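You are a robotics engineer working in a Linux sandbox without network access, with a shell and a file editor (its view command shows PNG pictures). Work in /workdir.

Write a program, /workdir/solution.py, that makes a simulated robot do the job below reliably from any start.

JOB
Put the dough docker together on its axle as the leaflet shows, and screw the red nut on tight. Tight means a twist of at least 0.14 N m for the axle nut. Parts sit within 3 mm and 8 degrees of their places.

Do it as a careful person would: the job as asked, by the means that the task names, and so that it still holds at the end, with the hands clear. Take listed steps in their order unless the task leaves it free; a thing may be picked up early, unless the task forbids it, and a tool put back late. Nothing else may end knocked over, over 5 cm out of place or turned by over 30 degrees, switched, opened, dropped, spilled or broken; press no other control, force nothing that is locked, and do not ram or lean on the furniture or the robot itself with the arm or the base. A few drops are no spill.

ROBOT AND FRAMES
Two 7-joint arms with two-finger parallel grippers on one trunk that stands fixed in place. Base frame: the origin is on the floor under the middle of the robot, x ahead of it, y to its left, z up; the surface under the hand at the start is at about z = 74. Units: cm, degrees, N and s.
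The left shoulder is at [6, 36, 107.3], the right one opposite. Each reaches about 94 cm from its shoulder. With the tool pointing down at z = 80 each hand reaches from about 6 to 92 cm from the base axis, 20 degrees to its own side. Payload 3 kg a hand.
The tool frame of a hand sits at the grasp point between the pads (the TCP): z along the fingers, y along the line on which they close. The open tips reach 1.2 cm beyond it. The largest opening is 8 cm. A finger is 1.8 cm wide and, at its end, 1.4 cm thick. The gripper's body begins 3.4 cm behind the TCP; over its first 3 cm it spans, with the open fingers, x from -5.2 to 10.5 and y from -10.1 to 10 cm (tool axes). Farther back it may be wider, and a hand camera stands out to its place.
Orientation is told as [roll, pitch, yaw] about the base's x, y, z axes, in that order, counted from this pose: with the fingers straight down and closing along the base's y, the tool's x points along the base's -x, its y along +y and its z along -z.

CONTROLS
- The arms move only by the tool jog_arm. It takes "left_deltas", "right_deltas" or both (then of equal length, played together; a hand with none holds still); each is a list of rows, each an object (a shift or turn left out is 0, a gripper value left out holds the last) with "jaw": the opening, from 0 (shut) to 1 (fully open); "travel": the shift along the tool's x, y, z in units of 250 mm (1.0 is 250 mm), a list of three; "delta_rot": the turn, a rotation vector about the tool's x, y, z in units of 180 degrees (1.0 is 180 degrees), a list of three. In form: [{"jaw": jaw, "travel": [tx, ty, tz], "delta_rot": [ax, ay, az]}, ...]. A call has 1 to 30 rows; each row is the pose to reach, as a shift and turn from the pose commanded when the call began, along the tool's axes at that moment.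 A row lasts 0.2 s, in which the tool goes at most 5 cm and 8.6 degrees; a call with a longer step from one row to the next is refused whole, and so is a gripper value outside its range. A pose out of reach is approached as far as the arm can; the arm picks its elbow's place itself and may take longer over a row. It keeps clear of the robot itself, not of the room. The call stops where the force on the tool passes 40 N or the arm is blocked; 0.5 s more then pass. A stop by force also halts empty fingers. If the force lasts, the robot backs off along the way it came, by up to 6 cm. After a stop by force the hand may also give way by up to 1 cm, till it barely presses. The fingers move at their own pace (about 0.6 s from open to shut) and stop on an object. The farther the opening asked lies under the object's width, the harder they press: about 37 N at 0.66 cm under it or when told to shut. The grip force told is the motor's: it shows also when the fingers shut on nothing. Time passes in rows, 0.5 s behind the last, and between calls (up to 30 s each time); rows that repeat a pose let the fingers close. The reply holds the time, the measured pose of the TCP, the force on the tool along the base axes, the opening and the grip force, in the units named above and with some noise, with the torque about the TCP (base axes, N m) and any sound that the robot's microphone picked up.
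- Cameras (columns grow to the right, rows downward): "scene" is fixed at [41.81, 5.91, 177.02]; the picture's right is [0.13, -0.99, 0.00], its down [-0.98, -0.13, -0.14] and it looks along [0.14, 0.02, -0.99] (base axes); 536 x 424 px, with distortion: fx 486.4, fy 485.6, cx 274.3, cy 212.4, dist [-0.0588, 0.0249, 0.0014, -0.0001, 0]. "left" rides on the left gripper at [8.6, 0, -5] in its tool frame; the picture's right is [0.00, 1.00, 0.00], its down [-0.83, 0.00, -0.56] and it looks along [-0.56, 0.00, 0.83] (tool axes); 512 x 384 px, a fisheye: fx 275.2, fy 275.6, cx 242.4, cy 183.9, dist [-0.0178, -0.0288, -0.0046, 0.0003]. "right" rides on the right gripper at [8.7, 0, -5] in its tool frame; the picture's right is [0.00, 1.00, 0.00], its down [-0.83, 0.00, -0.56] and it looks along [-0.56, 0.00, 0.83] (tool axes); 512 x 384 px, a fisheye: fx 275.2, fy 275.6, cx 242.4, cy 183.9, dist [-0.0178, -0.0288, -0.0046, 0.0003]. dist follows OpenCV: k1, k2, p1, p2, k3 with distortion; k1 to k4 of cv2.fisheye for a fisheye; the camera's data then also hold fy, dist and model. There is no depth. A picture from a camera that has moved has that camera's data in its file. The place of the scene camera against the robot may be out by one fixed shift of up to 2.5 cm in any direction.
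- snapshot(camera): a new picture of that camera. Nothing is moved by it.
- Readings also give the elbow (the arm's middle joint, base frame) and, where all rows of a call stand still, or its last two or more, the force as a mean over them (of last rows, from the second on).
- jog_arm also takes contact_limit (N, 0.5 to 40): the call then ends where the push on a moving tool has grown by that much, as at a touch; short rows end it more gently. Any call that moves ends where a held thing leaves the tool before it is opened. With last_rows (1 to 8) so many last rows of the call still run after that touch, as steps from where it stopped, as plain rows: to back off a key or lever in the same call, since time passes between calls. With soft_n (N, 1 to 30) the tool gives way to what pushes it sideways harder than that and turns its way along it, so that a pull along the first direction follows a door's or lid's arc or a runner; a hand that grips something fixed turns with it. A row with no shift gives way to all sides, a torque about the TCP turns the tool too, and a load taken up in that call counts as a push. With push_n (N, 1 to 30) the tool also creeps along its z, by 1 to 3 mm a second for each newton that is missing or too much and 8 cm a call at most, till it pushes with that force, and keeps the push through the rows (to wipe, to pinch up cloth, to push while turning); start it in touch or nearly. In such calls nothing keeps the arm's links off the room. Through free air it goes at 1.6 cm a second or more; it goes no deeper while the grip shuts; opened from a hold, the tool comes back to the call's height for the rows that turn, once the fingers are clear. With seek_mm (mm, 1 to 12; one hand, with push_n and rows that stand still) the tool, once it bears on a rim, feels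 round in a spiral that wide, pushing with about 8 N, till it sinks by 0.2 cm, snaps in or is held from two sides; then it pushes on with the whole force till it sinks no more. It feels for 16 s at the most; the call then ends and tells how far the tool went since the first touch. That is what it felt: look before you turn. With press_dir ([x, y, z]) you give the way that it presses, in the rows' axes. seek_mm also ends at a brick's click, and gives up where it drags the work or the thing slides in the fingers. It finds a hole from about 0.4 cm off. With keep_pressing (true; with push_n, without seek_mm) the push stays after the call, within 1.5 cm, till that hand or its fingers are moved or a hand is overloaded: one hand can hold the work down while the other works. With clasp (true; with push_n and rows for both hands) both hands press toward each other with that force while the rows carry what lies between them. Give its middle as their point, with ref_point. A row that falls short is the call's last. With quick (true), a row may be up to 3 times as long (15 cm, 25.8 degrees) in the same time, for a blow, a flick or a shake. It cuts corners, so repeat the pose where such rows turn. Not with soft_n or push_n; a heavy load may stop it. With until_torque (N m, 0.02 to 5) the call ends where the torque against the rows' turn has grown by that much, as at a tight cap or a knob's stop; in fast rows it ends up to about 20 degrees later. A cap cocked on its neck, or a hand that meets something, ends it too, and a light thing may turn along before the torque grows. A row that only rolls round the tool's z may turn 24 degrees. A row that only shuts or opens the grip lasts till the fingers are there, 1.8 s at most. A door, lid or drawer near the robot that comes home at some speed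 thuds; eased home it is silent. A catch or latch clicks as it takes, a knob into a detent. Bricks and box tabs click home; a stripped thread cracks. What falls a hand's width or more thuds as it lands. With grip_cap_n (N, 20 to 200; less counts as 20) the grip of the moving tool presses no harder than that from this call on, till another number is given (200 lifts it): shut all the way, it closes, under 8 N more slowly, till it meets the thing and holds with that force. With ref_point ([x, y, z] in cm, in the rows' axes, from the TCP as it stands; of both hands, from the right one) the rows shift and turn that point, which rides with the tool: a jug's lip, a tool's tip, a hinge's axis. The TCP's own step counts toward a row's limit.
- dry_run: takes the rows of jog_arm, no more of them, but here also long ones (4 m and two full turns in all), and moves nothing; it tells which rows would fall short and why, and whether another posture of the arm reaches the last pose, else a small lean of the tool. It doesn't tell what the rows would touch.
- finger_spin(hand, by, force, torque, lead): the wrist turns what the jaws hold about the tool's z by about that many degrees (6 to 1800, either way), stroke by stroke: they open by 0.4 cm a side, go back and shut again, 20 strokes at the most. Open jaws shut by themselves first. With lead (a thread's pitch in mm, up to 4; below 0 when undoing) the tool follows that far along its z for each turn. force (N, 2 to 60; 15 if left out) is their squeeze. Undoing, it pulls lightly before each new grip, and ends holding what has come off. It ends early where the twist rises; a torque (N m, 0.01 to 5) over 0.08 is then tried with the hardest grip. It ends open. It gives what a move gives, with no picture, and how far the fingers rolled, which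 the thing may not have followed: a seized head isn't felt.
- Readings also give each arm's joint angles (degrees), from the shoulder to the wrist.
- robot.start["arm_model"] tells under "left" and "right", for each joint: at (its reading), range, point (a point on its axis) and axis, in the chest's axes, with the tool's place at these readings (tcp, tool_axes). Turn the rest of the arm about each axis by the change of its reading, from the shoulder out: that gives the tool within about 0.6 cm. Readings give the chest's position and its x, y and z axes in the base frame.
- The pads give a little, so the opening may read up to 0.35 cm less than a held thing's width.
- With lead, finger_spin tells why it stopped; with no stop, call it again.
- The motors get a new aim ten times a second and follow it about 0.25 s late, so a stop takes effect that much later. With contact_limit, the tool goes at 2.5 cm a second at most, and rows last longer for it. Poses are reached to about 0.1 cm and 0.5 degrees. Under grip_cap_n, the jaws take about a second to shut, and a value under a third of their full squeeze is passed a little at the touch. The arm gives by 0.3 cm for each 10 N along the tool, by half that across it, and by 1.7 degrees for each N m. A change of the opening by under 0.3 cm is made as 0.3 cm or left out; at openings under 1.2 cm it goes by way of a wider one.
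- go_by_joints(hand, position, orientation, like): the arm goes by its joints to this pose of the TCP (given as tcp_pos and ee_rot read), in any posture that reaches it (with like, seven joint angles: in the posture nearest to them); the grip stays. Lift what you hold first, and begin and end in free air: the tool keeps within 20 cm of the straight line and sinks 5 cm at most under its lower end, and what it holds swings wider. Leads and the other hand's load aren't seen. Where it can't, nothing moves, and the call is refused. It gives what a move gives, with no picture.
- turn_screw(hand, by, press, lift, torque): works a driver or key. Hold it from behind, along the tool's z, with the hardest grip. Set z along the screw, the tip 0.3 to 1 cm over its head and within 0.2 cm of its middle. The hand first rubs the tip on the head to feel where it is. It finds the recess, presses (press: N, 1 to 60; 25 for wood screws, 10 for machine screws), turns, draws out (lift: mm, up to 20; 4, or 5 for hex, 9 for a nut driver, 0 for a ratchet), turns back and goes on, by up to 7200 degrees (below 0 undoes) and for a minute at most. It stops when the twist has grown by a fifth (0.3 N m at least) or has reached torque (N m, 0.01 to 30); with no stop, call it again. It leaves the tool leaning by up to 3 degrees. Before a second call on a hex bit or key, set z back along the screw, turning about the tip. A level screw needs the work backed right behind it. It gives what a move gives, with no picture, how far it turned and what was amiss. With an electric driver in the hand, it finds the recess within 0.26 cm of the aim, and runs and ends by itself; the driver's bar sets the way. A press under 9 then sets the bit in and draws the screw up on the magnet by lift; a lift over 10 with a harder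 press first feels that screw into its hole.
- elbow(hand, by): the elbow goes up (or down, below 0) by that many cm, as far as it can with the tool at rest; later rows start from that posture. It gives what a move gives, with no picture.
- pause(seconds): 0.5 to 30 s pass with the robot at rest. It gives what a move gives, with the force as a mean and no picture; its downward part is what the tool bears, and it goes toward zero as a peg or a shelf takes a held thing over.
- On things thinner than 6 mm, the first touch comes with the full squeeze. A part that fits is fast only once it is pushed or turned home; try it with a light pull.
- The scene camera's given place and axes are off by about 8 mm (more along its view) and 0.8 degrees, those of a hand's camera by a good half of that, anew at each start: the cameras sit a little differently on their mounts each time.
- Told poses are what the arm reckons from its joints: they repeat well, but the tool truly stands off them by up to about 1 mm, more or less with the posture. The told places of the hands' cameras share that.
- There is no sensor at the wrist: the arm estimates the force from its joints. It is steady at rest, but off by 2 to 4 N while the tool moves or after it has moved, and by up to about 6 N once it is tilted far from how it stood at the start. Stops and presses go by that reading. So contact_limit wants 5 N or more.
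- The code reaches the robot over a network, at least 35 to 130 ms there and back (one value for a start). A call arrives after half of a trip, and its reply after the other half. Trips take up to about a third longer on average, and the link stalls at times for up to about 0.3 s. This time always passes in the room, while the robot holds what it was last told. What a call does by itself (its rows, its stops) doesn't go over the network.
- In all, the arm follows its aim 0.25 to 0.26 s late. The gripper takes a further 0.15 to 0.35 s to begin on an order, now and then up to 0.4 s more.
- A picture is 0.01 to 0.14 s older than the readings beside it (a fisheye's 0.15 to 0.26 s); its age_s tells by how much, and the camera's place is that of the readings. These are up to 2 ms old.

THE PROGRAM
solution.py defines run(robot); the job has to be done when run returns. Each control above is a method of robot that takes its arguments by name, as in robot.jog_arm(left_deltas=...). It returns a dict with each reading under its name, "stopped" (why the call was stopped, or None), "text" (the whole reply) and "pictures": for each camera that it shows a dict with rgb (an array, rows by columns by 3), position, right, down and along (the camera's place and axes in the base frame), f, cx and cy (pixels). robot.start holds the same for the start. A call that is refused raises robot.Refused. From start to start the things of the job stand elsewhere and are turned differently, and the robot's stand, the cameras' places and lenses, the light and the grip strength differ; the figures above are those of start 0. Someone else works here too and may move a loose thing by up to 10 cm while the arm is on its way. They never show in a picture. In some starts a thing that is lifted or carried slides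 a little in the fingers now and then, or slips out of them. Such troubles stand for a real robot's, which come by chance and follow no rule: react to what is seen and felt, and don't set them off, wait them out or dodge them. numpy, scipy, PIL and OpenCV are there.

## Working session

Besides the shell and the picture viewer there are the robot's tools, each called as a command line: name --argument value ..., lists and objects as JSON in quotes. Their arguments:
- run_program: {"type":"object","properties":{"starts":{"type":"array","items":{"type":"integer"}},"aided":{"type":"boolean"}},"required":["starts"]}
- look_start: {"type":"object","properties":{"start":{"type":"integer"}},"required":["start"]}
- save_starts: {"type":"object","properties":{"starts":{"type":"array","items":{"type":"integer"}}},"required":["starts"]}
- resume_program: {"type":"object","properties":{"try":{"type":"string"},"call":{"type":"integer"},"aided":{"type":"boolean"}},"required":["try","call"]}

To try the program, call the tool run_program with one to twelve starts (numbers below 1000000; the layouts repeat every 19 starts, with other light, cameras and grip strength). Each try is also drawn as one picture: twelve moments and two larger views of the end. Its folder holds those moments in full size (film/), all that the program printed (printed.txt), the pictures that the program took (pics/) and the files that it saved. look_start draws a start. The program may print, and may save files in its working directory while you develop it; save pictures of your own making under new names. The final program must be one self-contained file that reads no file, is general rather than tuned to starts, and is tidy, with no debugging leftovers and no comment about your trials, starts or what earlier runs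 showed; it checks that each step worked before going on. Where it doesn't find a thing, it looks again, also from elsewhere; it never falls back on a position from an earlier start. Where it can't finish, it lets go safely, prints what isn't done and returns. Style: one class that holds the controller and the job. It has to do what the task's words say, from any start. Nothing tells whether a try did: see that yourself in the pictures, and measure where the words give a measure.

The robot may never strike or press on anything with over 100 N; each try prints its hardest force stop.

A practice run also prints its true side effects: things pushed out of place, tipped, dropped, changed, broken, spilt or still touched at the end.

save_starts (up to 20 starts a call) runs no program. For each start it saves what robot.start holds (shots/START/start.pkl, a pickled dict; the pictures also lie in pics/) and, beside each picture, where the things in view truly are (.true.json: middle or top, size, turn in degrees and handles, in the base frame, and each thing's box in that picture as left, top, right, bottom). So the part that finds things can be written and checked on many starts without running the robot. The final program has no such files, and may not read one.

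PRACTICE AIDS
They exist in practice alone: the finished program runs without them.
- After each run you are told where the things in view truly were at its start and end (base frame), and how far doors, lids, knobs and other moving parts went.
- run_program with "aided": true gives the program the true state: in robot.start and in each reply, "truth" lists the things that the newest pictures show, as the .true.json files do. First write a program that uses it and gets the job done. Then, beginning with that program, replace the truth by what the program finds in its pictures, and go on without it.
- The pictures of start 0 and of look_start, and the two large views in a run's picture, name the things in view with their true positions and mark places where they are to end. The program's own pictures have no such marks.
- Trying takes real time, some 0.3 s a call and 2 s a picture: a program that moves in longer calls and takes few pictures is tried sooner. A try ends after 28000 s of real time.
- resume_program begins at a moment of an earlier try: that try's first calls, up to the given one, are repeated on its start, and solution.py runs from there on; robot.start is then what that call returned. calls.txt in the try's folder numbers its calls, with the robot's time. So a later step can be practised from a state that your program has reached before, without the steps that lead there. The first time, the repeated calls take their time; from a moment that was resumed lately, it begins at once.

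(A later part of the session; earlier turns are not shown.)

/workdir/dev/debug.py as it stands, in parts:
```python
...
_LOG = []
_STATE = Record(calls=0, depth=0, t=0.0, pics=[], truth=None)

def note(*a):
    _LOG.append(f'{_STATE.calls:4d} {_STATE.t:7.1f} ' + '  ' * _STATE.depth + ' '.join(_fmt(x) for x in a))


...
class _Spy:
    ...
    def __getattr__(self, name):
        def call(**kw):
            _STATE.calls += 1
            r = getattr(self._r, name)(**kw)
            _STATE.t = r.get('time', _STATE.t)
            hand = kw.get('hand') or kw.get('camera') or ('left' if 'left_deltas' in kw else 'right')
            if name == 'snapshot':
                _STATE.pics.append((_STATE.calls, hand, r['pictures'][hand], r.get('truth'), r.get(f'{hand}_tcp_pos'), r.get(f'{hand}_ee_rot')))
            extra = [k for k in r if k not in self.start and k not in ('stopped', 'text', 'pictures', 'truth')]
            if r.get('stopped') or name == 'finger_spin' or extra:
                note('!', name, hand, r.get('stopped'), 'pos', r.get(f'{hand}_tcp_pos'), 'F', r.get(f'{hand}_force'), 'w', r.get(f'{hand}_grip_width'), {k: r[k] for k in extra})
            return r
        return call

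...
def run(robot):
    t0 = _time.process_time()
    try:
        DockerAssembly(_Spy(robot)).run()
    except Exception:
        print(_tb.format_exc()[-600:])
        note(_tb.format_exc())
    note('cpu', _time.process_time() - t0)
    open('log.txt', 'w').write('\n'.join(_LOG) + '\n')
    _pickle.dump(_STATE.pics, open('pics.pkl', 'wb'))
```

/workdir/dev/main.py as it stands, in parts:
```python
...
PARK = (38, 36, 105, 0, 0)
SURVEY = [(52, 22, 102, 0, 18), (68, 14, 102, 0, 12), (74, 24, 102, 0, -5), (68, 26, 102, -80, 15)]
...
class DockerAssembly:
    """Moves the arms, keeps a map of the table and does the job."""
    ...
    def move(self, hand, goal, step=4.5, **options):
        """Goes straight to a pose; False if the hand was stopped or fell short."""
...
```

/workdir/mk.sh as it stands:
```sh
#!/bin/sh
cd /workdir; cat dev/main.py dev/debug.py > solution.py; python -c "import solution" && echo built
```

```bash
cd /workdir; cut -c1-230 runs/015_start95/log.txt | head -150; ls runs/015_start95
```

```text
   0     0.0 > survey
   1     0.8   ! jog_arm left None pos [50.12 27.40 115.59] F [0.00 0.00 0.00] w 8.00 {'left_mean force': [0.0, -0.02, 0.0], 'right_mean force': [0.21, 0.16, -0.04], "left joints allow a turn about the tool's z of": [230.0, -160.0
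   2     1.9   ! jog_arm left None pos [51.07 24.68 115.61] F [-0.10 -1.00 0.00] w 8.00 {"left joints allow a turn about the tool's z of": [220.0, -100.0]}
   3     2.6   ! jog_arm left None pos [52.02 21.92 115.61] F [-1.10 -1.90 0.00] w 8.00 {"left joints allow a turn about the tool's z of": [220.0, -100.0]}
   4     4.0   ! jog_arm left None pos [52.02 21.96 102.05] F [1.10 -1.40 2.30] w 8.00 {"left joints allow a turn about the tool's z of": [220.0, -100.0]}
   5     5.0   ! pause right None pos [52.29 -22.30 113.70] F [-0.10 1.40 -0.80] w 8.00 {'left_mean force': [0.56, -1.53, 1.56], 'right_mean force': [-0.18, 1.35, -0.82]}
   6     5.0   ! snapshot left None pos None F None w None {'taken': ''}
   7     6.4   ! jog_arm left None pos [68.04 13.98 102.01] F [-0.70 0.70 0.80] w 8.00 {"left joints allow a turn about the tool's z of": [250.0, -100.0]}
   8     7.5   ! pause right None pos [52.28 -22.32 113.71] F [-1.00 0.70 -0.70] w 8.00 {'left_mean force': [-1.34, -0.45, 1.16], 'right_mean force': [-0.89, 0.83, -0.66]}
   9     7.5   ! snapshot left None pos None F None w None {'taken': ''}
  10     8.7   ! jog_arm left None pos [71.03 18.98 102.00] F [0.90 -3.60 0.80] w 8.00 {"left joints allow a turn about the tool's z of": [250.0, -110.0]}
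  11     9.6   ! jog_arm left None pos [74.06 23.98 102.01] F [-2.00 -3.20 -0.40] w 8.00 {"left joints allow a turn about the tool's z of": [240.0, -110.0]}
  12    10.7   ! pause right None pos [52.29 -22.32 113.70] F [-0.70 0.70 -0.60] w 8.00 {'left_mean force': [-2.15, -3.14, -0.96], 'right_mean force': [-0.89, 0.88, -0.57]}
  13    10.7   ! snapshot left None pos None F None w None {'taken': ''}
  14    11.5   ! jog_arm left None pos [71.01 24.96 101.95] F [0.50 -1.80 -0.10] w 8.00 {"left joints allow a turn about the tool's z of": [230.0, -110.0]}
  15    14.2   ! jog_arm left None pos [68.06 25.94 101.99] F [-1.00 -2.50 -0.50] w 8.00 {"left joints allow a turn about the tool's z of": [160.0, -180.0]}
  16    15.3   ! pause right None pos [52.29 -22.32 113.70] F [-1.00 1.00 0.50] w 8.00 {'left_mean force': [-1.67, -3.24, -0.28], 'right_mean force': [-1.08, 0.98, 0.44]}
  17    15.3   ! snapshot left None pos None F None w None {'taken': ''}
  18    16.1   ! jog_arm left None pos [68.09 25.95 104.98] F [0.90 0.60 -0.30] w 8.00 {"left joints allow a turn about the tool's z of": [150.0, -180.0]}
  19    18.2   ! jog_arm left None pos [53.08 30.89 105.05] F [-0.40 -2.30 -0.40] w 8.00 {"left joints allow a turn about the tool's z of": [140.0, -180.0]}
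  20    21.7   ! jog_arm left None pos [38.08 35.99 105.01] F [1.10 -2.70 1.90] w 8.00 {"left joints allow a turn about the tool's z of": [260.0, -170.0]}
  21    24.6   ! jog_arm right None pos [52.29 -22.32 113.70] F [-0.80 1.30 0.30] w 8.00 {'left_mean force': [0.94, -2.73, 2.02], 'right_mean force': [-0.68, 1.37, 0.28], "right joints allow a turn about the tool's z of": [110.0, 
  22    25.4   ! jog_arm right None pos [52.15 -22.15 113.71] F [-0.60 0.80 0.60] w 8.00 {"right joints allow a turn about the tool's z of": [110.0, -230.0]}
  23    26.6   ! jog_arm right None pos [51.93 -22.00 113.77] F [0.20 2.20 -0.40] w 8.00 {"right joints allow a turn about the tool's z of": [100.0, -220.0]}
  24    27.7   ! jog_arm right None pos [51.93 -21.95 101.93] F [0.30 1.30 -0.90] w 8.00 {"right joints allow a turn about the tool's z of": [100.0, -220.0]}
  25    28.8   ! pause right None pos [51.94 -21.96 101.97] F [0.30 1.40 -1.10] w 8.00 {'left_mean force': [0.06, -2.78, 1.08], 'right_mean force': [0.39, 1.49, -1.08]}
  26    28.8   ! snapshot right None pos None F None w None {'taken': ''}
  27    30.2   ! jog_arm right None pos [67.96 -13.97 101.94] F [-1.10 1.30 1.10] w 8.00 {"right joints allow a turn about the tool's z of": [100.0, -240.0]}
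  28    31.3   ! pause right None pos [68.01 -14.02 101.99] F [-0.90 1.40 1.50] w 8.00 {'left_mean force': [0.14, -1.23, 2.4], 'right_mean force': [-0.92, 1.43, 1.41]}
  29    31.3   ! snapshot right None pos None F None w None {'taken': ''}
  30    32.5   ! jog_arm right None pos [71.01 -18.98 101.97] F [-0.50 2.90 0.50] w 8.00 {"right joints allow a turn about the tool's z of": [110.0, -250.0]}
  31    33.4   ! jog_arm right None pos [74.06 -24.02 101.94] F [-0.30 1.50 0.60] w 8.00 {"right joints allow a turn about the tool's z of": [110.0, -240.0]}
  32    34.5   ! pause right None pos [74.02 -24.05 101.98] F [-0.70 1.50 0.50] w 8.00 {'left_mean force': [0.4, -0.05, 1.48], 'right_mean force': [-0.67, 1.42, 0.58]}
  33    34.5   ! snapshot right None pos None F None w None {'taken': ''}
  34    36.0   ! jog_arm right None pos [71.01 -25.04 101.96] F [0.00 1.60 0.60] w 8.00 {"right joints allow a turn about the tool's z of": [110.0, -230.0]}
  35    39.5   ! jog_arm right None pos [67.97 -25.97 101.93] F [1.60 1.10 -0.60] w 8.00 {"right joints allow a turn about the tool's z of": [180.0, -160.0]}
  36    40.6   ! pause right None pos [67.96 -25.98 101.92] F [1.10 0.90 -0.70] w 8.00 {'left_mean force': [0.36, -1.9, 0.93], 'right_mean force': [1.23, 0.95, -0.57]}
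  37    40.6   ! snapshot right None pos None F None w None {'taken': ''}
  38    41.4   ! jog_arm right None pos [67.96 -26.03 104.98] F [-0.20 1.70 -1.20] w 8.00 {"right joints allow a turn about the tool's z of": [180.0, -150.0]}
  39    43.5   ! jog_arm right None pos [53.06 -30.98 105.02] F [-0.60 1.40 1.00] w 8.00 {"right joints allow a turn about the tool's z of": [180.0, -140.0]}
  40    46.4   ! jog_arm right None pos [38.01 -35.92 104.95] F [0.30 1.90 0.80] w 8.00 {"right joints allow a turn about the tool's z of": [170.0, -260.0]}
  41    54.2   ! jog_arm left None pos [63.19 1.14 105.04] F [-1.30 -2.60 1.60] w 8.00 {"left joints allow a turn about the tool's z of": [270.0, -80.0]}
  42    55.5   ! jog_arm left None pos [63.27 1.19 93.38] F [0.40 -0.70 0.80] w 8.00 {"left joints allow a turn about the tool's z of": [270.0, -80.0]}
  43    56.6   ! pause right None pos [38.04 -35.94 104.94] F [-0.60 2.00 0.60] w 8.00 {'left_mean force': [0.28, -0.95, 0.95], 'right_mean force': [-0.47, 1.83, 0.76]}
  44    56.6   ! snapshot left None pos None F None w None {'taken': ''}
  45    58.4   ! jog_arm left None pos [63.22 1.17 93.40] F [-0.10 -3.00 2.40] w 8.00 {"left joints allow a turn about the tool's z of": [230.0, -130.0]}
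  46    59.4   ! pause right None pos [38.04 -35.93 104.94] F [-0.40 1.80 0.70] w 8.00 {'left_mean force': [-0.27, -2.72, 2.2], 'right_mean force': [-0.51, 1.84, 0.74]}
  47    59.4   ! snapshot left None pos None F None w None {'taken': ''}
  48    61.2   ! jog_arm left None pos [63.25 1.13 93.44] F [0.10 -0.50 1.10] w 8.00 {"left joints allow a turn about the tool's z of": [180.0, -170.0]}
  49    62.2   ! pause right None pos [38.04 -35.94 104.94] F [-1.30 2.10 1.10] w 8.00 {'left_mean force': [0.39, -1.16, 1.73], 'right_mean force': [-1.15, 1.99, 1.14]}
  50    62.2   ! snapshot left None pos None F None w None {'taken': ''}
  51    65.2   ! jog_arm left None pos [63.21 1.17 93.40] F [-1.70 -0.40 1.40] w 8.00 {"left joints allow a turn about the tool's z of": [90.0, -260.0]}
  52    66.3   ! pause right None pos [38.04 -35.94 104.94] F [-1.40 2.40 0.80] w 8.00 {'left_mean force': [-1.65, -0.56, 1.58], 'right_mean force': [-1.44, 2.31, 0.75]}
  53    66.3   ! snapshot left None pos None F None w None {'taken': ''}
  54    70.6   ! jog_arm left None pos [63.21 1.10 105.02] F [-1.90 -2.40 1.20] w 8.00 {"left joints allow a turn about the tool's z of": [90.0, -260.0]}
  55    74.3   ! jog_arm left stopped in row 12 (left hand): the arm was blocked (forearm on something outside); the commanded pose is now the measured one pos [52.10 16.30 104.90] F [-0.40 0.00 2.00] w 8.00 {"left joints allow a 
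  56    77.7   ! jog_arm right None pos [63.33 0.83 104.96] F [-0.40 1.30 -0.40] w 8.00 {"right joints allow a turn about the tool's z of": [80.0, -270.0], 'stops so far': 1}
  57    78.9   ! jog_arm right None pos [63.31 0.82 93.32] F [0.20 2.50 -0.50] w 8.00 {"right joints allow a turn about the tool's z of": [80.0, -270.0], 'stops so far': 1}
  58    80.0   ! pause right None pos [63.34 0.73 93.35] F [-0.30 2.30 -0.20] w 8.00 {'left_mean force': [-0.43, -1.51, 2.21], 'right_mean force': [-0.11, 2.3, -0.32], 'stops so far': 1}
  59    80.0   ! snapshot right None pos None F None w None {'taken': ''}
  60    82.5   ! jog_arm right None pos [63.37 0.92 93.23] F [0.60 0.70 -0.90] w 8.00 {"right joints allow a turn about the tool's z of": [130.0, -230.0], 'stops so far': 1}
  61    83.3   ! jog_arm right None pos [63.20 0.85 93.47] F [0.50 1.20 0.20] w 8.00 {"right joints allow a turn about the tool's z of": [130.0, -230.0], 'stops so far': 1}
  62    84.3   ! pause right None pos [63.19 0.86 93.45] F [0.30 1.20 0.20] w 8.00 {'left_mean force': [-0.45, -1.62, 2.49], 'right_mean force': [0.36, 1.19, 0.01], 'stops so far': 1}
  63    84.3   ! snapshot right None pos None F None w None {'taken': ''}
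  64    86.1   ! jog_arm right None pos [63.22 0.89 93.46] F [0.00 1.10 -1.30] w 8.00 {"right joints allow a turn about the tool's z of": [170.0, -180.0], 'stops so far': 1}
  65    87.2   ! pause right None pos [63.21 0.90 93.46] F [0.30 1.10 -1.00] w 8.00 {'left_mean force': [-0.85, -1.56, 3.0], 'right_mean force': [0.14, 1.03, -1.07], 'stops so far': 1}
  66    87.2   ! snapshot right None pos None F None w None {'taken': ''}
  67    90.2   ! jog_arm right None pos [63.23 0.85 93.42] F [-0.30 0.50 0.40] w 8.00 {"right joints allow a turn about the tool's z of": [260.0, -90.0], 'stops so far': 1}
  68    91.2   ! pause right None pos [63.20 0.85 93.41] F [-0.20 0.50 0.20] w 8.00 {'left_mean force': [-1.42, -1.59, 1.71], 'right_mean force': [-0.3, 0.46, 0.3], 'stops so far': 1}
  69    91.2   ! snapshot right None pos None F None w None {'taken': ''}
  69    91.2 axle {'left': array([63.21,  0.94]), 'right': array([63.06,  1.03])} mount {'left': array([-0.08,  0.02,  0.9 , -0.  ,  0.  , -0.  ]), 'right': array([-0.01,  0.01,  0.18, -0.01,  0.  ,  0.  ])}
  69    91.2 parts [<disc [72.69 30.06 74.  ]> <spacer [74.16 -6.69 74.  ]> <wheel [72.95  2.03 74.  ]> <spacer [54.2  -6.96 74.  ]> <spacer [56.06 12.11 74.  ]> <spacer [57.31  8.48 74.  ]> <nut [ 53.15 -11.21  74.  ]> <disc [69.
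  69    91.2 > add_part disc
  69    91.2   = plan disc -> <disc [72.69 30.06 74.  ] left [ 72.69  30.06  75.35 -15.     0.  ] direct=True cost=0.5>
  69    91.2   > pick disc
  69    91.2     = plan disc -> <disc [72.69 30.06 74.  ] left [ 72.69  30.06  75.35 -15.     0.  ] direct=True cost=0.5>
  70    97.3     ! jog_arm right None pos [63.19 0.83 105.08] F [-0.50 0.00 -1.40] w 8.00 {"right joints allow a turn about the tool's z of": [260.0, -90.0], 'stops so far': 1}
  71   102.7     ! jog_arm right None pos [38.09 -36.09 105.09] F [-0.50 1.60 -0.70] w 8.00 {"right joints allow a turn about the tool's z of": [170.0, -260.0], 'stops so far': 1}
  72   104.0     ! jog_arm left None pos [52.07 16.30 104.92] F [-0.10 -3.50 0.20] w 4.81 {'left_mean force': [-0.11, -3.46, 0.25], 'right_mean force': [-0.72, 1.3, -0.54], "left joints allow a turn about the tool's z of": [170.0,
  73   107.1     ! jog_arm left None pos [72.66 30.07 104.85] F [-0.10 -2.60 0.50] w 4.81 {"left joints allow a turn about the tool's z of": [190.0, -160.0], 'stops so far': 1}
  74   108.8     ! jog_arm left None pos [72.65 30.10 83.37] F [-1.20 -2.00 1.70] w 4.81 {"left joints allow a turn about the tool's z of": [190.0, -160.0], 'stops so far': 1}
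  75   109.9     ! pause right None pos [38.08 -36.10 105.10] F [-1.50 1.80 0.60] w 8.00 {'left_mean force': [-0.84, -2.61, 3.03], 'right_mean force': [-1.53, 1.62, 0.58], 'stops so far': 1}
  76   109.9     ! snapshot left None pos None F None w None {'taken': ''}
  76   109.9     = plan disc -> <disc [72.82 30.08 74.  ] left [ 72.82  30.08  75.35 -15.     0.  ] direct=True cost=0.0>
  77   111.2     ! jog_arm left None pos [72.85 30.08 81.39] F [-1.40 -0.60 2.30] w 4.81 {"left joints allow a turn about the tool's z of": [190.0, -160.0], 'stops so far': 1}
  78   114.1     ! jog_arm left None pos [72.81 30.08 75.35] F [-0.80 -1.20 1.30] w 4.81 {"left joints allow a turn about the tool's z of": [180.0, -160.0], 'stops so far': 1}
  78   114.1     = lower left 75.35 -> 0.00
  79   115.7     ! jog_arm left None pos [72.81 30.07 75.35] F [-0.70 -1.20 1.30] w 0.00 {'left_mean force': [-0.75, -1.21, 1.31], 'right_mean force': [-1.64, 1.36, 0.55], "left joints allow a turn about the tool's z of": [180.0, 
  79   115.7     = holds left disc -> False 0.00
  80   116.8     ! jog_arm left None pos [72.81 30.07 75.35] F [-0.70 -1.20 1.30] w 4.77 {'left_mean force': [-0.76, -1.2, 1.29], 'right_mean force': [-1.63, 1.38, 0.57], "left joints allow a turn about the tool's z of": [180.0, -
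  81   117.7     ! jog_arm left None pos [72.78 30.03 83.28] F [0.10 -2.40 1.20] w 4.77 {"left joints allow a turn about the tool's z of": [190.0, -160.0], 'stops so far': 1}
  81   117.7   = plan disc -> <disc [72.82 30.08 74.  ] left [ 72.82  30.08  75.35 -15.     0.  ] direct=True cost=0.0>
  81   117.7   > pick disc
  81   117.7     = plan disc -> <disc [72.82 30.08 74.  ] left [ 72.82  30.08  75.35 -15.     0.  ] direct=True cost=0.0>
  82   118.6     ! jog_arm left None pos [72.79 30.03 83.39] F [0.20 -1.70 1.20] w 4.77 {'left_mean force': [0.05, -1.68, 1.18], 'right_mean force': [-1.63, 1.32, 0.64], "left joints allow a turn about the tool's z of": [190.0, -1
  83   119.6     ! pause right None pos [38.08 -36.11 105.09] F [-1.60 1.30 0.70] w 8.00 {'left_mean force': [0.17, -1.65, 1.2], 'right_mean force': [-1.63, 1.3, 0.64], 'stops so far': 1}
  84   119.6     ! snapshot left None pos None F None w None {'taken': ''}
  84   119.6     = plan disc -> <disc [69.3  11.83 74.  ] left [ 69.3   11.83  75.35 -30.     0.  ] direct=True cost=0.5>
  85   120.8     ! jog_arm left None pos [72.79 30.03 83.39] F [0.10 -1.60 1.20] w 4.77 {'left_mean force': [0.18, -1.62, 1.2], 'right_mean force': [-1.63, 1.33, 0.65], "left joints allow a turn about the tool's z of": [190.0, -16
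  86   121.6     ! jog_arm left None pos [72.82 30.09 87.32] F [0.10 -0.90 -0.10] w 4.77 {"left joints allow a turn about the tool's z of": [190.0, -160.0], 'stops so far': 1}
  87   123.2     ! jog_arm left None pos [69.34 11.86 87.32] F [-0.30 -2.10 1.00] w 4.77 {"left joints allow a turn about the tool's z of": [190.0, -160.0], 'stops so far': 1}
  88   123.9     ! jog_arm left None pos [69.29 11.80 83.44] F [-1.20 -0.80 1.60] w 4.77 {"left joints allow a turn about the tool's z of": [190.0, -160.0], 'stops so far': 1}
  89   124.9     ! pause right None pos [38.08 -36.11 105.09] F [-1.70 1.60 0.60] w 8.00 {'left_mean force': [-0.07, -0.88, 0.93], 'right_mean force': [-1.67, 1.54, 0.65], 'stops so far': 1}
  90   124.9     ! snapshot left None pos None F None w None {'taken': ''}
  90   124.9     = plan disc -> <disc [69.33 36.65 74.  ] left [ 69.33  36.65  75.35 -15.     0.  ] direct=True cost=0.8>
  91   126.2     ! jog_arm left None pos [69.27 11.82 83.39] F [0.00 -0.90 0.90] w 4.77 {'left_mean force': [-0.05, -0.89, 0.92], 'right_mean force': [-1.67, 1.56, 0.65], "left joints allow a turn about the tool's z of": [190.0, -
  92   127.0     ! jog_arm left None pos [69.25 11.83 87.38] F [-0.80 -2.00 0.50] w 4.77 {"left joints allow a turn about the tool's z of": [190.0, -160.0], 'stops so far': 1}
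  93   128.7     ! jog_arm left None pos [69.30 36.62 87.42] F [1.00 -2.70 0.40] w 4.77 {"left joints allow a turn about the tool's z of": [180.0, -170.0], 'stops so far': 1}
  94   129.6     ! jog_arm left None pos [69.33 36.65 83.41] F [-0.20 -1.90 2.40] w 4.77 {"left joints allow a turn about the tool's z of": [180.0, -170.0], 'stops so far': 1}
  95   130.7     ! pause right None pos [38.08 -36.13 105.09] F [-0.70 0.80 0.90] w 8.00 {'left_mean force': [-0.22, -1.56, 3.34], 'right_mean force': [-0.72, 0.82, 0.93], 'stops so far': 1}
  96   130.7     ! snapshot left None pos None F None w None {'taken': ''}
  96   130.7     = plan disc -> <disc [69.31 36.62 74.  ] left [ 69.31  36.62  75.35 -15.     0.  ] direct=True cost=0.0>
  97   131.9     ! jog_arm left None pos [69.29 36.61 81.38] F [-0.20 -0.90 1.60] w 4.77 {"left joints allow a turn about the tool's z of": [180.0, -170.0], 'stops so far': 1}
  98   134.8     ! jog_arm left None pos [69.28 36.68 75.39] F [-1.70 -0.60 1.10] w 4.77 {"left joints allow a turn about the tool's z of": [170.0, -170.0], 'stops so far': 1}
  98   134.8     = lower left 75.35 -> 0.00
  99   136.0     ! jog_arm left None pos [69.29 36.65 75.41] F [-0.70 -1.10 1.90] w 3.21 {'left_mean force': [-1.1, -0.92, 1.54], 'right_mean force': [-0.83, 0.8, 0.82], "left joints allow a turn about the tool's z of": [170.0, -1
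  99   136.0     = holds left disc -> True 3.21
 100   136.9     ! jog_arm left None pos [69.32 36.62 83.41] F [0.10 -2.50 -0.30] w 3.21 {"left joints allow a turn about the tool's z of": [180.0, -170.0], 'stops so far': 1}
 100   136.9   < pick <disc [69.31 36.62 74.  ] left [ 69.31  36.62  75.35 -15.     0.  ] direct=True cost=0.0>
 101   138.1   ! jog_arm left None pos [69.27 36.54 93.38] F [0.60 -2.30 0.00] w 3.21 {"left joints allow a turn about the tool's z of": [180.0, -170.0], 'stops so far': 1}
 102   140.4   ! jog_arm left None pos [63.19 0.92 93.39] F [0.40 -1.40 0.90] w 3.21 {"left joints allow a turn about the tool's z of": [230.0, -120.0], 'stops so far': 1}
 102   140.4   = holds left disc -> True 3.21
 102   140.4   > thread_on left disc
 103   143.7     ! jog_arm left None pos [63.18 0.95 86.63] F [-2.60 -2.10 0.70] w 3.21 {"left joints allow a turn about the tool's z of": [230.0, -120.0], 'stops so far': 1}
 103   143.7     = lower left 86.60 15 -> 0.00
 104   144.8     ! jog_arm left None pos [63.17 0.95 86.62] F [-2.30 -1.00 0.60] w 4.71 {'left_mean force': [-2.42, -1.33, 0.58], 'right_mean force': [-0.47, 0.96, 0.4], "left joints allow a turn about the tool's z of": [230.0, -1
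 105   145.8     ! jog_arm left None pos [63.15 0.96 93.45] F [0.50 -1.70 1.60] w 4.71 {"left joints allow a turn about the tool's z of": [230.0, -120.0], 'stops so far': 1}
 105   145.8   < thread_on True
 106   146.8   ! pause right None pos [38.08 -36.12 105.09] F [-0.60 0.80 0.30] w 8.00 {'left_mean force': [0.5, -1.47, 2.0], 'right_mean force': [-0.61, 0.76, 0.24], 'stops so far': 1}
 107   146.8   ! snapshot left None pos None F None w None {'taken': ''}
 107   146.8   = on_top left disc -> True
 107   146.8 > add_part wheel
 107   146.8   = plan wheel -> <wheel [49.59 11.4  74.  ] left [ 49.59  11.4   75.35 -37.99   0.  ] direct=True cost=0.5>
 107   146.8   > pick wheel
 107   146.8     = plan wheel -> <wheel [49.59 11.4  74.  ] left [ 49.59  11.4   75.35 -37.99   0.  ] direct=True cost=0.5>
 108   148.2     ! jog_arm left None pos [63.17 0.99 93.40] F [0.50 -1.40 2.00] w 6.21 {'left_mean force': [0.47, -1.46, 1.99], 'right_mean force': [-0.59, 0.78, 0.24], "left joints allow a turn about the tool's z of": [230.0, -12
 109   149.9     ! jog_arm left None pos [49.53 11.33 93.38] F [-1.20 -2.10 -0.50] w 6.21 {"left joints allow a turn about the tool's z of": [190.0, -170.0], 'stops so far': 1}
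 110   151.1     ! jog_arm left None pos [49.54 11.45 83.34] F [-2.20 -2.10 1.60] w 6.21 {"left joints allow a turn about the tool's z of": [190.0, -170.0], 'stops so far': 1}
 111   152.1     ! pause right None pos [38.06 -36.11 105.08] F [-1.70 1.70 0.30] w 8.00 {'left_mean force': [-1.03, -1.91, 1.56], 'right_mean force': [-1.48, 1.63, 0.32], 'stops so far': 1}
 112   152.1     ! snapshot left None pos None F None w None {'taken': ''}
 112   152.1     = plan wheel -> <wheel [49.8  11.23 74.  ] left [ 49.8   11.23  75.35 -37.99   0.  ] direct=True cost=0.0>
 113   153.4     ! jog_arm left None pos [49.80 11.25 81.33] F [-0.70 -2.40 1.00] w 6.21 {"left joints allow a turn about the tool's z of": [190.0, -170.0], 'stops so far': 1}
 114   156.3     ! jog_arm left None pos [49.81 11.22 75.35] F [-0.10 -1.90 -0.10] w 6.21 {"left joints allow a turn about the tool's z of": [180.0, -170.0], 'stops so far': 1}
 114   156.3     = lower left 75.35 -> 0.00
 115   158.0     ! jog_arm left None pos [49.79 11.23 75.33] F [-0.10 -1.80 -0.10] w 4.71 {'left_mean force': [-0.11, -1.85, -0.12], 'right_mean force': [-0.92, 2.42, -0.11], "left joints allow a turn about the tool's z of": [180.
 115   158.0     = holds left wheel -> True 4.71
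 116   158.9     ! jog_arm left None pos [49.77 11.19 83.40] F [0.70 -1.40 2.00] w 4.71 {"left joints allow a turn about the tool's z of": [190.0, -170.0], 'stops so far': 1}
 116   158.9   < pick <wheel [49.8  11.23 74.  ] left [ 49.8   11.23  75.35 -37.99   0.  ] direct=True cost=0.0>
 117   160.1   ! jog_arm left None pos [49.73 11.24 93.38] F [1.00 -1.40 1.10] w 4.71 {"left joints allow a turn about the tool's z of": [190.0, -170.0], 'stops so far': 1}
 118   161.8   ! jog_arm left None pos [63.17 0.99 93.44] F [-1.40 -1.00 0.10] w 4.71 {"left joints allow a turn about the tool's z of": [230.0, -120.0], 'stops so far': 1}
calls.txt
film
film.png
log.txt
pics
pics.pkl
printed.txt
solution.py
```

View /workdir/runs/015_start95/film.png

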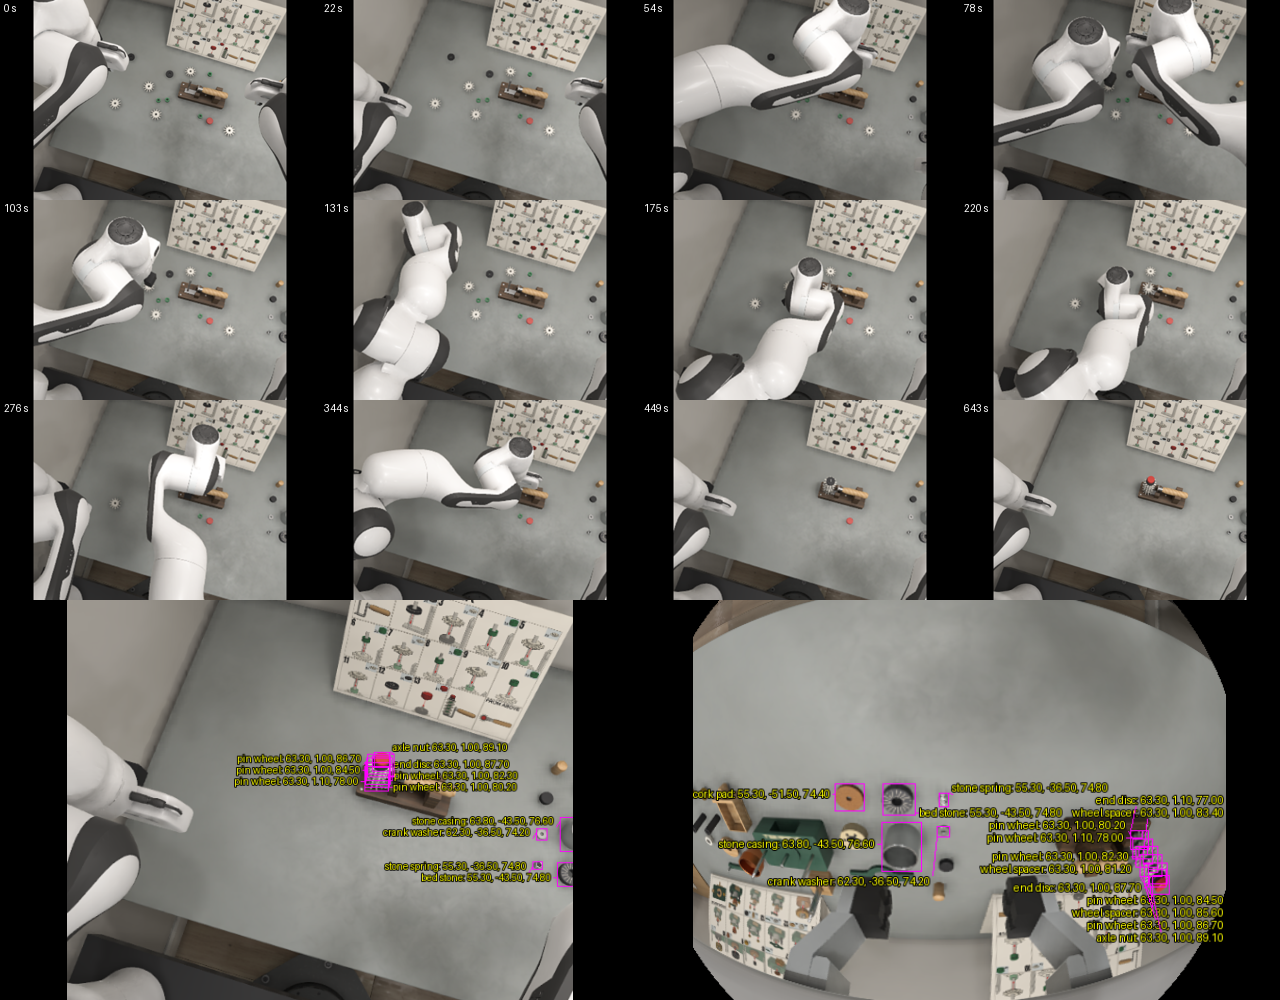

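```bash
cd /workdir; sed -n 50,58p runs/015_start95/calls.txt | cut -c1-300; for s in 95 97 101; do echo == $s; grep -v "! \(jog_arm\|pause\|snapshot\) [a-z]* None" runs/015_start$s/log.txt | grep -v "= plan\|> pick\|> add_part\|-> 0.00$\|-> True\|< thread_on True\|> thread_on" | cut -c1-250; done
```

```text
50 62.3 s snapshot
51 65.2 s jog_arm
52 66.3 s pause
53 66.3 s snapshot
54 70.6 s jog_arm
55 74.3 s jog_arm
56 77.7 s jog_arm
57 78.9 s jog_arm
58 80.0 s pause
== 95
   0     0.0 > survey
  55    74.3   ! jog_arm left stopped in row 12 (left hand): the arm was blocked (forearm on something outside); the commanded pose is now the measured one pos [52.10 16.30 104.90] F [-0.40 0.00 2.00] w 8.00 {"left joints allow a turn about the tool'
  69    91.2 axle {'left': array([63.21,  0.94]), 'right': array([63.06,  1.03])} mount {'left': array([-0.08,  0.02,  0.9 , -0.  ,  0.  , -0.  ]), 'right': array([-0.01,  0.01,  0.18, -0.01,  0.  ,  0.  ])}
  69    91.2 parts [<disc [72.69 30.06 74.  ]> <spacer [74.16 -6.69 74.  ]> <wheel [72.95  2.03 74.  ]> <spacer [54.2  -6.96 74.  ]> <spacer [56.06 12.11 74.  ]> <spacer [57.31  8.48 74.  ]> <nut [ 53.15 -11.21  74.  ]> <disc [69.38 10.74 74.  ]> <wh
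  79   115.7     = holds left disc -> False 0.00
 100   136.9   < pick <disc [69.31 36.62 74.  ] left [ 69.31  36.62  75.35 -15.     0.  ] direct=True cost=0.0>
 116   158.9   < pick <wheel [49.8  11.23 74.  ] left [ 49.8   11.23  75.35 -37.99   0.  ] direct=True cost=0.0>
 132   179.6   < pick <spacer [57.4   8.38 74.  ] left [ 57.4    8.38  75.35 -45.     0.  ] direct=True cost=0.0>
 148   200.6   < pick <wheel [61.08 17.85 74.  ] left [ 61.08  17.85  75.35 -19.99   0.  ] direct=True cost=0.0>
 164   221.0   < pick <spacer [56.11 12.01 74.  ] left [ 56.11  12.01  75.35 -30.     0.  ] direct=True cost=0.0>
 182   246.2   < pick <wheel [ 51.58 -20.04  74.  ] right [ 51.58 -20.04  75.35  14.66   0.  ] direct=True cost=0.1>
 198   269.9   < pick <spacer [74.26 -6.62 74.  ] right [ 74.26  -6.62  75.35 150.     0.  ] direct=True cost=0.3>
 201   277.9     ! jog_arm right stopped in row 6 (right hand): the force on the tool changed by as much as was asked; the commanded pose now lies on the row's line, as far along as the tool got pos [63.07 1.01 90.70] F [-0.30 0.50 1.60] w 1.79 {"rig
 201   277.9     = lower right 86.60 15 -> 4.10
 202   294.1     ! jog_arm right stopped in row 6 (right hand): it sank and bears again, or is held from two sides; the commanded pose is now the measured one pos [63.48 1.21 86.00] F [0.20 0.70 0.10] w 1.79 {'left_mean force': [-2.19, -2.29, -1.04],
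 213   307.0     ! jog_arm left stopped in row 5 (left hand): the arm was blocked (forearm on something outside); the commanded pose is now the measured one pos [49.47 29.81 84.22] F [-1.90 -2.60 -0.50] w 6.21 {"left joints allow a turn about the too
 216   310.3     ! jog_arm left stopped in row 1 (left hand): the arm was blocked (forearm on something outside); the commanded pose is now the measured one pos [49.51 29.87 83.95] F [-1.10 -1.10 -0.10] w 6.21 {"left joints allow a turn about the too
 222   315.1     ! jog_arm left stopped in row 1 (left hand): the arm was blocked; the commanded pose is now the measured one pos [49.63 29.59 81.73] F [-0.20 -2.00 2.30] w 6.21 {"left joints allow a turn about the tool's z of": [240.0, -180.0], 'the
 228   319.8     ! jog_arm left stopped in row 1 (left hand): the arm was blocked; the commanded pose is now the measured one pos [49.65 29.62 81.59] F [-0.10 -0.90 1.20] w 6.21 {"left joints allow a turn about the tool's z of": [240.0, -180.0], 'the
 235   326.2     ! jog_arm left stopped in row 2 (left hand): the arm was blocked; the commanded pose is now the measured one pos [49.72 29.55 80.80] F [-0.30 -2.20 2.40] w 6.21 {"left joints allow a turn about the tool's z of": [240.0, -180.0], 'the
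 235   326.2     = lower left 75.35 -> 5.45
 244   336.2   < pick <wheel [49.66 29.56 74.  ] left [ 49.66  29.56  75.35 -25.6    0.  ] direct=True cost=0.2>
 261   359.1   < pick <spacer [54.2  -7.04 74.  ] left [ 54.41  -6.92  75.54  30.   -15.  ] direct=False cost=5.6>
 261   359.1   > set_down <spacer [54.2  -7.04 74.  ] left [ 54.41  -6.92  75.54  30.   -15.  ] direct=False cost=5.6>
 279   385.3   < pick <spacer [50.95 -0.93 74.  ] right [50.95 -0.93 75.35 45.    0.  ] direct=True cost=0.0>
 297   414.2   < pick <wheel [73.    1.98 74.  ] left [ 73.     1.98  75.35 -26.97   0.  ] direct=True cost=0.4>
 313   435.3   < pick <disc [69.44 10.63 74.  ] left [ 69.44  10.63  75.35 -75.     0.  ] direct=True cost=0.1>
 322   449.2     ! jog_arm left stopped in row 10 (left hand): the arm was blocked (forearm on something outside); the commanded pose is now the measured one pos [38.75 34.90 104.65] F [0.10 -1.10 -0.70] w 4.73 {"left joints allow a turn about the to
 331   460.8   < pick <nut [ 53.16 -11.19  74.  ] right [ 53.16 -11.19  75.71  30.     0.  ] direct=True cost=0.0>
 333   463.4   > screw_on right
 334   465.5     ! jog_arm right stopped in row 5 (right hand): the force on the tool changed by as much as was asked; the commanded pose now lies on the row's line, as far along as the tool got pos [63.13 1.10 90.59] F [0.80 1.20 1.10] w 2.68 {"righ
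 334   465.5     = lower right 90.06 6 -> 0.53
 335   517.7     ! finger_spin right None pos [63.11 1.10 90.39] F [-0.90 1.50 1.10] w 4.22 {'left_mean force': [-1.56, -0.15, 0.48], 'right_mean force': [-0.68, 1.54, 1.06], 'hardest press of base, trunk or arm so far': '52 N', 'stops so far': 7, 'f
 336   571.0     ! finger_spin right None pos [63.17 1.12 90.12] F [0.60 0.30 0.20] w 4.22 {'left_mean force': [-1.28, -0.1, 1.41], 'right_mean force': [0.5, 0.22, 0.24], 'hardest press of base, trunk or arm so far': '52 N', 'stops so far': 7, 'finge
 337   632.8     ! finger_spin right the twist at the wrist rose to the torque asked for pos [63.19 1.18 89.98] F [0.60 -0.20 -0.20] w 4.20 {'left_mean force': [-1.6, -1.77, 1.13], 'right_mean force': [0.51, 0.01, -0.14], 'hardest press of base, trun
 339   634.3   < screw_on True
 346   643.1 cpu 28.12
== 97
   0     0.0 > survey
  68    96.1 axle {'left': array([68.32,  5.92]), 'right': array([68.37,  5.93])} mount {'left': array([-0.01, -0.31, -0.03,  0.  ,  0.  ,  0.  ]), 'right': array([-0.41, -0.21,  0.82, -0.01, -0.01,  0.  ])}
  68    96.1 parts [<wheel [71.73 37.51 74.  ]> <spacer [ 52.89 -24.87  74.  ]> <wheel [49.3 -8.8 74. ]> <spacer [ 84.81 -14.31  74.  ]> <disc [84.38 13.52 74.  ]> <wheel [42.65 18.81 74.  ]> <wheel [77.96  1.86 74.  ]> <spacer [ 55.7  -20.64  74.  ]
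  79   121.8   < pick <disc [54.07  2.28 74.  ] left [ 54.07   2.28  75.35 -45.     0.  ] direct=True cost=0.0>
  95   144.3   < pick <wheel [49.38 -8.76 74.  ] left [ 49.38  -8.76  75.35 -58.31   0.  ] direct=True cost=0.0>
 113   171.4   < pick <spacer [59.38 -2.68 74.  ] right [59.38 -2.68 75.35 15.    0.  ] direct=True cost=0.1>
 131   199.1   < pick <wheel [71.76 37.41 74.  ] left [71.76 37.41 75.35  2.75  0.  ] direct=True cost=0.0>
 149   225.8   < pick <spacer [ 55.64 -20.66  74.  ] right [ 55.64 -20.66  75.35  60.     0.  ] direct=True cost=0.1>
 167   252.8   < pick <wheel [68.41 17.24 74.  ] left [ 68.41  17.24  75.35 -60.87   0.  ] direct=True cost=0.1>
 185   279.8   < pick <spacer [ 52.88 -24.88  74.  ] right [ 52.88 -24.88  75.35  15.     0.  ] direct=True cost=0.0>
 203   306.0   < pick <wheel [42.59 18.8  74.  ] left [ 42.59  18.8   75.35 -28.31   0.  ] direct=True cost=0.4>
 222   335.8   < pick <spacer [ 84.8  -14.23  74.  ] right [ 84.58 -14.35  75.54  30.   -15.  ] direct=False cost=3.8>
 222   335.8   > set_down <spacer [ 84.8  -14.23  74.  ] right [ 84.58 -14.35  75.54  30.   -15.  ] direct=False cost=3.8>
 239   362.7   < pick <spacer [ 68.45 -20.22  74.  ] right [ 68.45 -20.22  75.35  60.     0.  ] direct=True cost=0.1>
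 256   391.1   < pick <wheel [77.89  1.79 74.  ] right [ 77.79   1.75  75.46 201.7    8.  ] direct=False cost=5.7>
 256   391.1   > set_down <wheel [77.89  1.79 74.  ] right [ 77.79   1.75  75.46 201.7    8.  ] direct=False cost=5.7>
 274   420.3   < pick <wheel [56.27  3.92 74.  ] right [56.27  3.92 75.35 29.98  0.  ] direct=True cost=0.0>
 293   447.7   < pick <disc [84.23 13.47 74.  ] left [ 83.98  13.62  75.54 -30.   -15.  ] direct=False cost=4.0>
 293   447.7   > set_down <disc [84.23 13.47 74.  ] left [ 83.98  13.62  75.54 -30.   -15.  ] direct=False cost=4.0>
 309   467.9   < pick <disc [74.53 21.67 74.  ] left [ 74.53  21.67  75.35 -30.     0.  ] direct=True cost=0.0>
 327   493.3   < pick <nut [ 56.83 -11.16  74.  ] right [ 56.83 -11.16  75.71  30.     0.  ] direct=True cost=0.0>
 329   496.1   > screw_on right
 330   498.3     ! jog_arm right stopped in row 5 (right hand): the force on the tool changed by as much as was asked; the commanded pose now lies on the row's line, as far along as the tool got pos [68.38 5.95 90.55] F [0.80 0.60 0.70] w 2.66 {"righ
 330   498.3     = lower right 90.06 6 -> 0.49
 331   548.4     ! finger_spin right None pos [68.44 5.94 90.38] F [0.60 -0.10 -0.10] w 4.18 {'left_mean force': [1.24, 0.28, -0.67], 'right_mean force': [0.48, 0.0, -0.09], 'fingers rolled': 720.0, 'strokes': 5}
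 332   599.1     ! finger_spin right None pos [68.42 6.03 90.15] F [1.40 0.60 -0.80] w 4.18 {'left_mean force': [-0.94, -1.36, -0.85], 'right_mean force': [1.34, 0.58, -0.75], 'fingers rolled': 720.0, 'strokes': 5}
 333   657.7     ! finger_spin right the twist at the wrist rose to the torque asked for pos [68.42 6.06 89.99] F [-1.90 -0.40 0.50] w 4.18 {'left_mean force': [0.95, 0.28, -0.02], 'right_mean force': [-1.91, -0.33, 0.49], 'fingers rolled': 679.0, 's
 335   660.1   < screw_on True
 342   671.1 cpu 25.28
== 101
   0     0.0 > survey
  68    89.3 axle {'left': array([63.37,  1.07]), 'right': array([63.28,  1.  ])} mount {'left': array([-0.26,  0.17,  0.38, -0.01,  0.  ,  0.  ]), 'right': array([-0.13,  0.03,  0.52,  0.  ,  0.  , -0.  ])}
  68    89.3 parts [<wheel [71.42 28.41 74.  ]> <wheel [46.68 18.96 74.  ]> <spacer [42.13 -2.73 74.  ]> <spacer [47.96 -0.39 74.  ]> <disc [53.47  0.32 74.  ]> <disc [74.32 10.77 74.  ]> <wheel [75.43 -6.39 74.  ]> <spacer [ 54.36 -14.33  74.  ]> <s
  85   121.0   < pick <disc [53.49  0.34 74.  ] left [ 53.49   0.34  75.35 -45.     0.  ] direct=True cost=0.0>
 101   143.2   < pick <wheel [71.4  28.45 74.  ] left [ 71.4   28.45  75.35 -16.85   0.  ] direct=True cost=0.0>
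 117   164.2   < pick <spacer [69.74  5.75 74.  ] left [69.74  5.75 75.35  0.    0.  ] direct=True cost=0.1>
 133   185.1   < pick <wheel [57.65  9.43 74.  ] left [ 57.65   9.43  75.35 -30.07   0.  ] direct=True cost=0.0>
 149   206.8   < pick <spacer [42.13 -2.72 74.  ] left [ 42.13  -2.72  75.35 -60.     0.  ] direct=True cost=0.0>
 165   228.9   < pick <wheel [66.6  14.81 74.  ] left [ 66.6   14.81  75.35 -36.73   0.  ] direct=True cost=0.0>
 183   255.2   < pick <spacer [47.95 -0.37 74.  ] right [47.95 -0.37 75.35 45.    0.  ] direct=True cost=0.0>
 201   280.5   < pick <wheel [46.78 18.92 74.  ] left [ 46.78  18.92  75.35 -33.59   0.  ] direct=True cost=0.2>
 219   305.9   < pick <spacer [ 54.31 -14.35  74.  ] right [ 54.31 -14.35  75.35  45.     0.  ] direct=True cost=0.0>
 235   331.3   < pick <wheel [75.34 -6.44 74.  ] right [ 75.34  -6.44  75.35 171.75   0.  ] direct=True cost=0.4>
 253   361.8   < pick <disc [74.13 11.   74.  ] left [ 74.13  11.    75.35 -30.     0.  ] direct=True cost=0.3>
 271   388.2   < pick <nut [ 70.42 -16.02  74.  ] right [ 70.42 -16.02  75.71 120.     0.  ] direct=True cost=3.8>
 273   393.3   > screw_on right
 274   395.3     ! jog_arm right stopped in row 5 (right hand): the force on the tool changed by as much as was asked; the commanded pose now lies on the row's line, as far along as the tool got pos [63.35 0.96 90.88] F [0.20 -1.00 -2.70] w 2.69 {"ri
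 274   395.3     = lower right 90.06 6 -> 0.82
 275   447.1     ! finger_spin right None pos [63.35 0.95 90.86] F [0.20 -0.80 -0.30] w 4.20 {'left_mean force': [0.81, -0.32, 1.19], 'right_mean force': [0.13, -0.54, -0.29], 'fingers rolled': 720.0, 'strokes': 6}
 276   499.8     ! finger_spin right None pos [63.21 1.00 90.67] F [0.50 -0.10 1.00] w 4.20 {'left_mean force': [-0.1, -1.61, 2.49], 'right_mean force': [0.46, -0.17, 0.95], 'fingers rolled': 720.0, 'strokes': 6}
 277   553.3     ! finger_spin right None pos [63.22 0.95 90.66] F [1.30 -0.30 -0.30] w 4.18 {'left_mean force': [0.67, -1.88, 1.17], 'right_mean force': [1.51, -0.19, -0.23], 'fingers rolled': 720.0, 'strokes': 6}
 278   578.0     ! finger_spin right the twist at the wrist rose to the torque asked for pos [63.25 1.10 90.71] F [0.30 -0.90 -0.30] w 4.16 {'left_mean force': [0.93, -1.32, 1.44], 'right_mean force': [0.26, -0.64, -0.31], 'fingers rolled': 105.0, 's
 280   579.6   < screw_on True
 286   588.0 cpu 22.82
```

```bash
cd /workdir; python - <<'EOF'
s=open('dev/debug.py').read()
a=s.index("            extra = [k"); b=s.index("            return r\n        return call")
s=s[:a]+'''            _STATE.readings.append((_STATE.calls, name, hand, {k: v for k, v in kw.items() if 'deltas' not in k}, {k: v for k, v in r.items() if k != 'pictures'}))
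            extra = [k for k in r if k not in self.start and k not in ('stopped', 'text', 'pictures', 'truth', 'taken', 'stops so far') and 'mean force' not in k and 'joints allow' not in k and 'hardest' not in k]
            if r.get('stopped') or name in ('finger_spin', 'elbow', 'go_by_joints') or extra:
                note('!', name, hand, (r.get('stopped') or '').replace('stopped in ', '').split('; the commanded')[0], 'pos', r.get(f'{hand}_tcp_pos'), 'w', r.get(f'{hand}_grip_width'), {k: r[k] for k in extra})
'''+s[b:]
s=s.replace("pics=[], truth=None","pics=[], readings=[]").replace("_pickle.dump(_STATE.pics, open('pics.pkl', 'wb'))","_pickle.dump(_STATE.pics, open('pics.pkl', 'wb'))\n    _pickle.dump(_STATE.readings, open('readings.pkl', 'wb'))")
open('dev/debug.py','w').write(s)
EOF
cat dev/main.py > solution.py; cat >> solution.py <<'EOF'


def run(robot):
    j=DockerAssembly(robot); L=[]
    def show(tag,h='left'):
        r=j.reading
        L.append(f"{tag} t={r['time']} pos {r[h+'_tcp_pos']} rot {r[h+'_ee_rot']} elbow {r[h+'_elbow']} q {r[h+'_joint angles']} {r['stopped']}")
    h='left'; show('start')
    def go(p):
        j.move(h,np.array(p,float)); show(str(p))
    def el(by):
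        j.reading=robot.elbow(hand=h,by=by); show(f'elbow {by}'); L.append(j.reading['text'][:200])
    for p in SURVEY: go(p)
    go(PARK)
    el(10)
    for yaw in (0,-45,-90,-180): go((63,1,100,yaw,0))
    el(10)
    go((63,1,100,0,0))
    el(10)
    go((50,30,90,-150,0))
    el(10)
    go((63,1,100,0,0))
    el(10)
    go((50,-10,100,0,0))
    el(10)
    go((70,30,100,0,0))
    el(10)
    go(PARK)
    el(10)
    open('log.txt','w').write('\n'.join(L)+'\n')
EOF
```

```text
(no output)
```

run_program --starts '[100]'

```text
start 100: the program ran to its end; ended at 49 s after 23 calls; force stops 0; side effects: none; picture: runs/016_start100/film.png
truly, at the start (base frame, cm): end disc middle [64.7, 10.7, 74.4], turned -119.0 degrees; pin wheel middle [56.1, 12.3, 74.6], turned 84.0 degrees; wheel spacer middle [74.2, -29.2, 74.5], turned -83.0 degrees; pin wheel middle [69.8, 29.8, 74.6], turned 168.0 degrees; wheel spacer middle [64.8, -17.6, 74.5], turned 48.0 degrees; pin wheel middle [85.9, -1.0, 74.6], turned 65.0 degrees; wheel spacer middle [53.1, -12.3, 74.5], turned 4.0 degrees; pin wheel middle [85.2, 21.9, 74.6], turned 122.0 degrees; wheel spacer middle [66.8, -12.9, 74.5], turned 123.0 degrees; pin wheel middle [85.6, -9.4, 74.6], turned 77.0 degrees; end disc middle [61.9, -5.2, 74.4], turned -143.0 degrees; axle nut middle [73.0, 12.5, 74.9], turned 122.0 degrees; docker frame middle [73.3, -6.4, 82.8], turned -90.0 degrees
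truly, at the end (base frame, cm): end disc middle [64.7, 10.7, 74.4], turned -119.0 degrees; pin wheel middle [56.1, 12.3, 74.6], turned 84.0 degrees; wheel spacer middle [74.2, -29.2, 74.5], turned -83.0 degrees; pin wheel middle [69.8, 29.8, 74.6], turned 168.0 degrees; wheel spacer middle [64.8, -17.6, 74.5], turned 48.0 degrees; pin wheel middle [85.9, -1.0, 74.6], turned 65.0 degrees; wheel spacer middle [53.1, -12.3, 74.5], turned 4.0 degrees; pin wheel middle [85.2, 21.9, 74.6], turned 122.0 degrees; wheel spacer middle [66.8, -12.9, 74.5], turned 123.0 degrees; pin wheel middle [85.6, -9.4, 74.6], turned 77.0 degrees; end disc middle [61.9, -5.2, 74.4], turned -143.0 degrees; axle nut middle [73.0, 12.5, 74.9], turned 122.0 degrees; docker frame middle [73.3, -6.4, 82.8], turned -90.0 degrees
```

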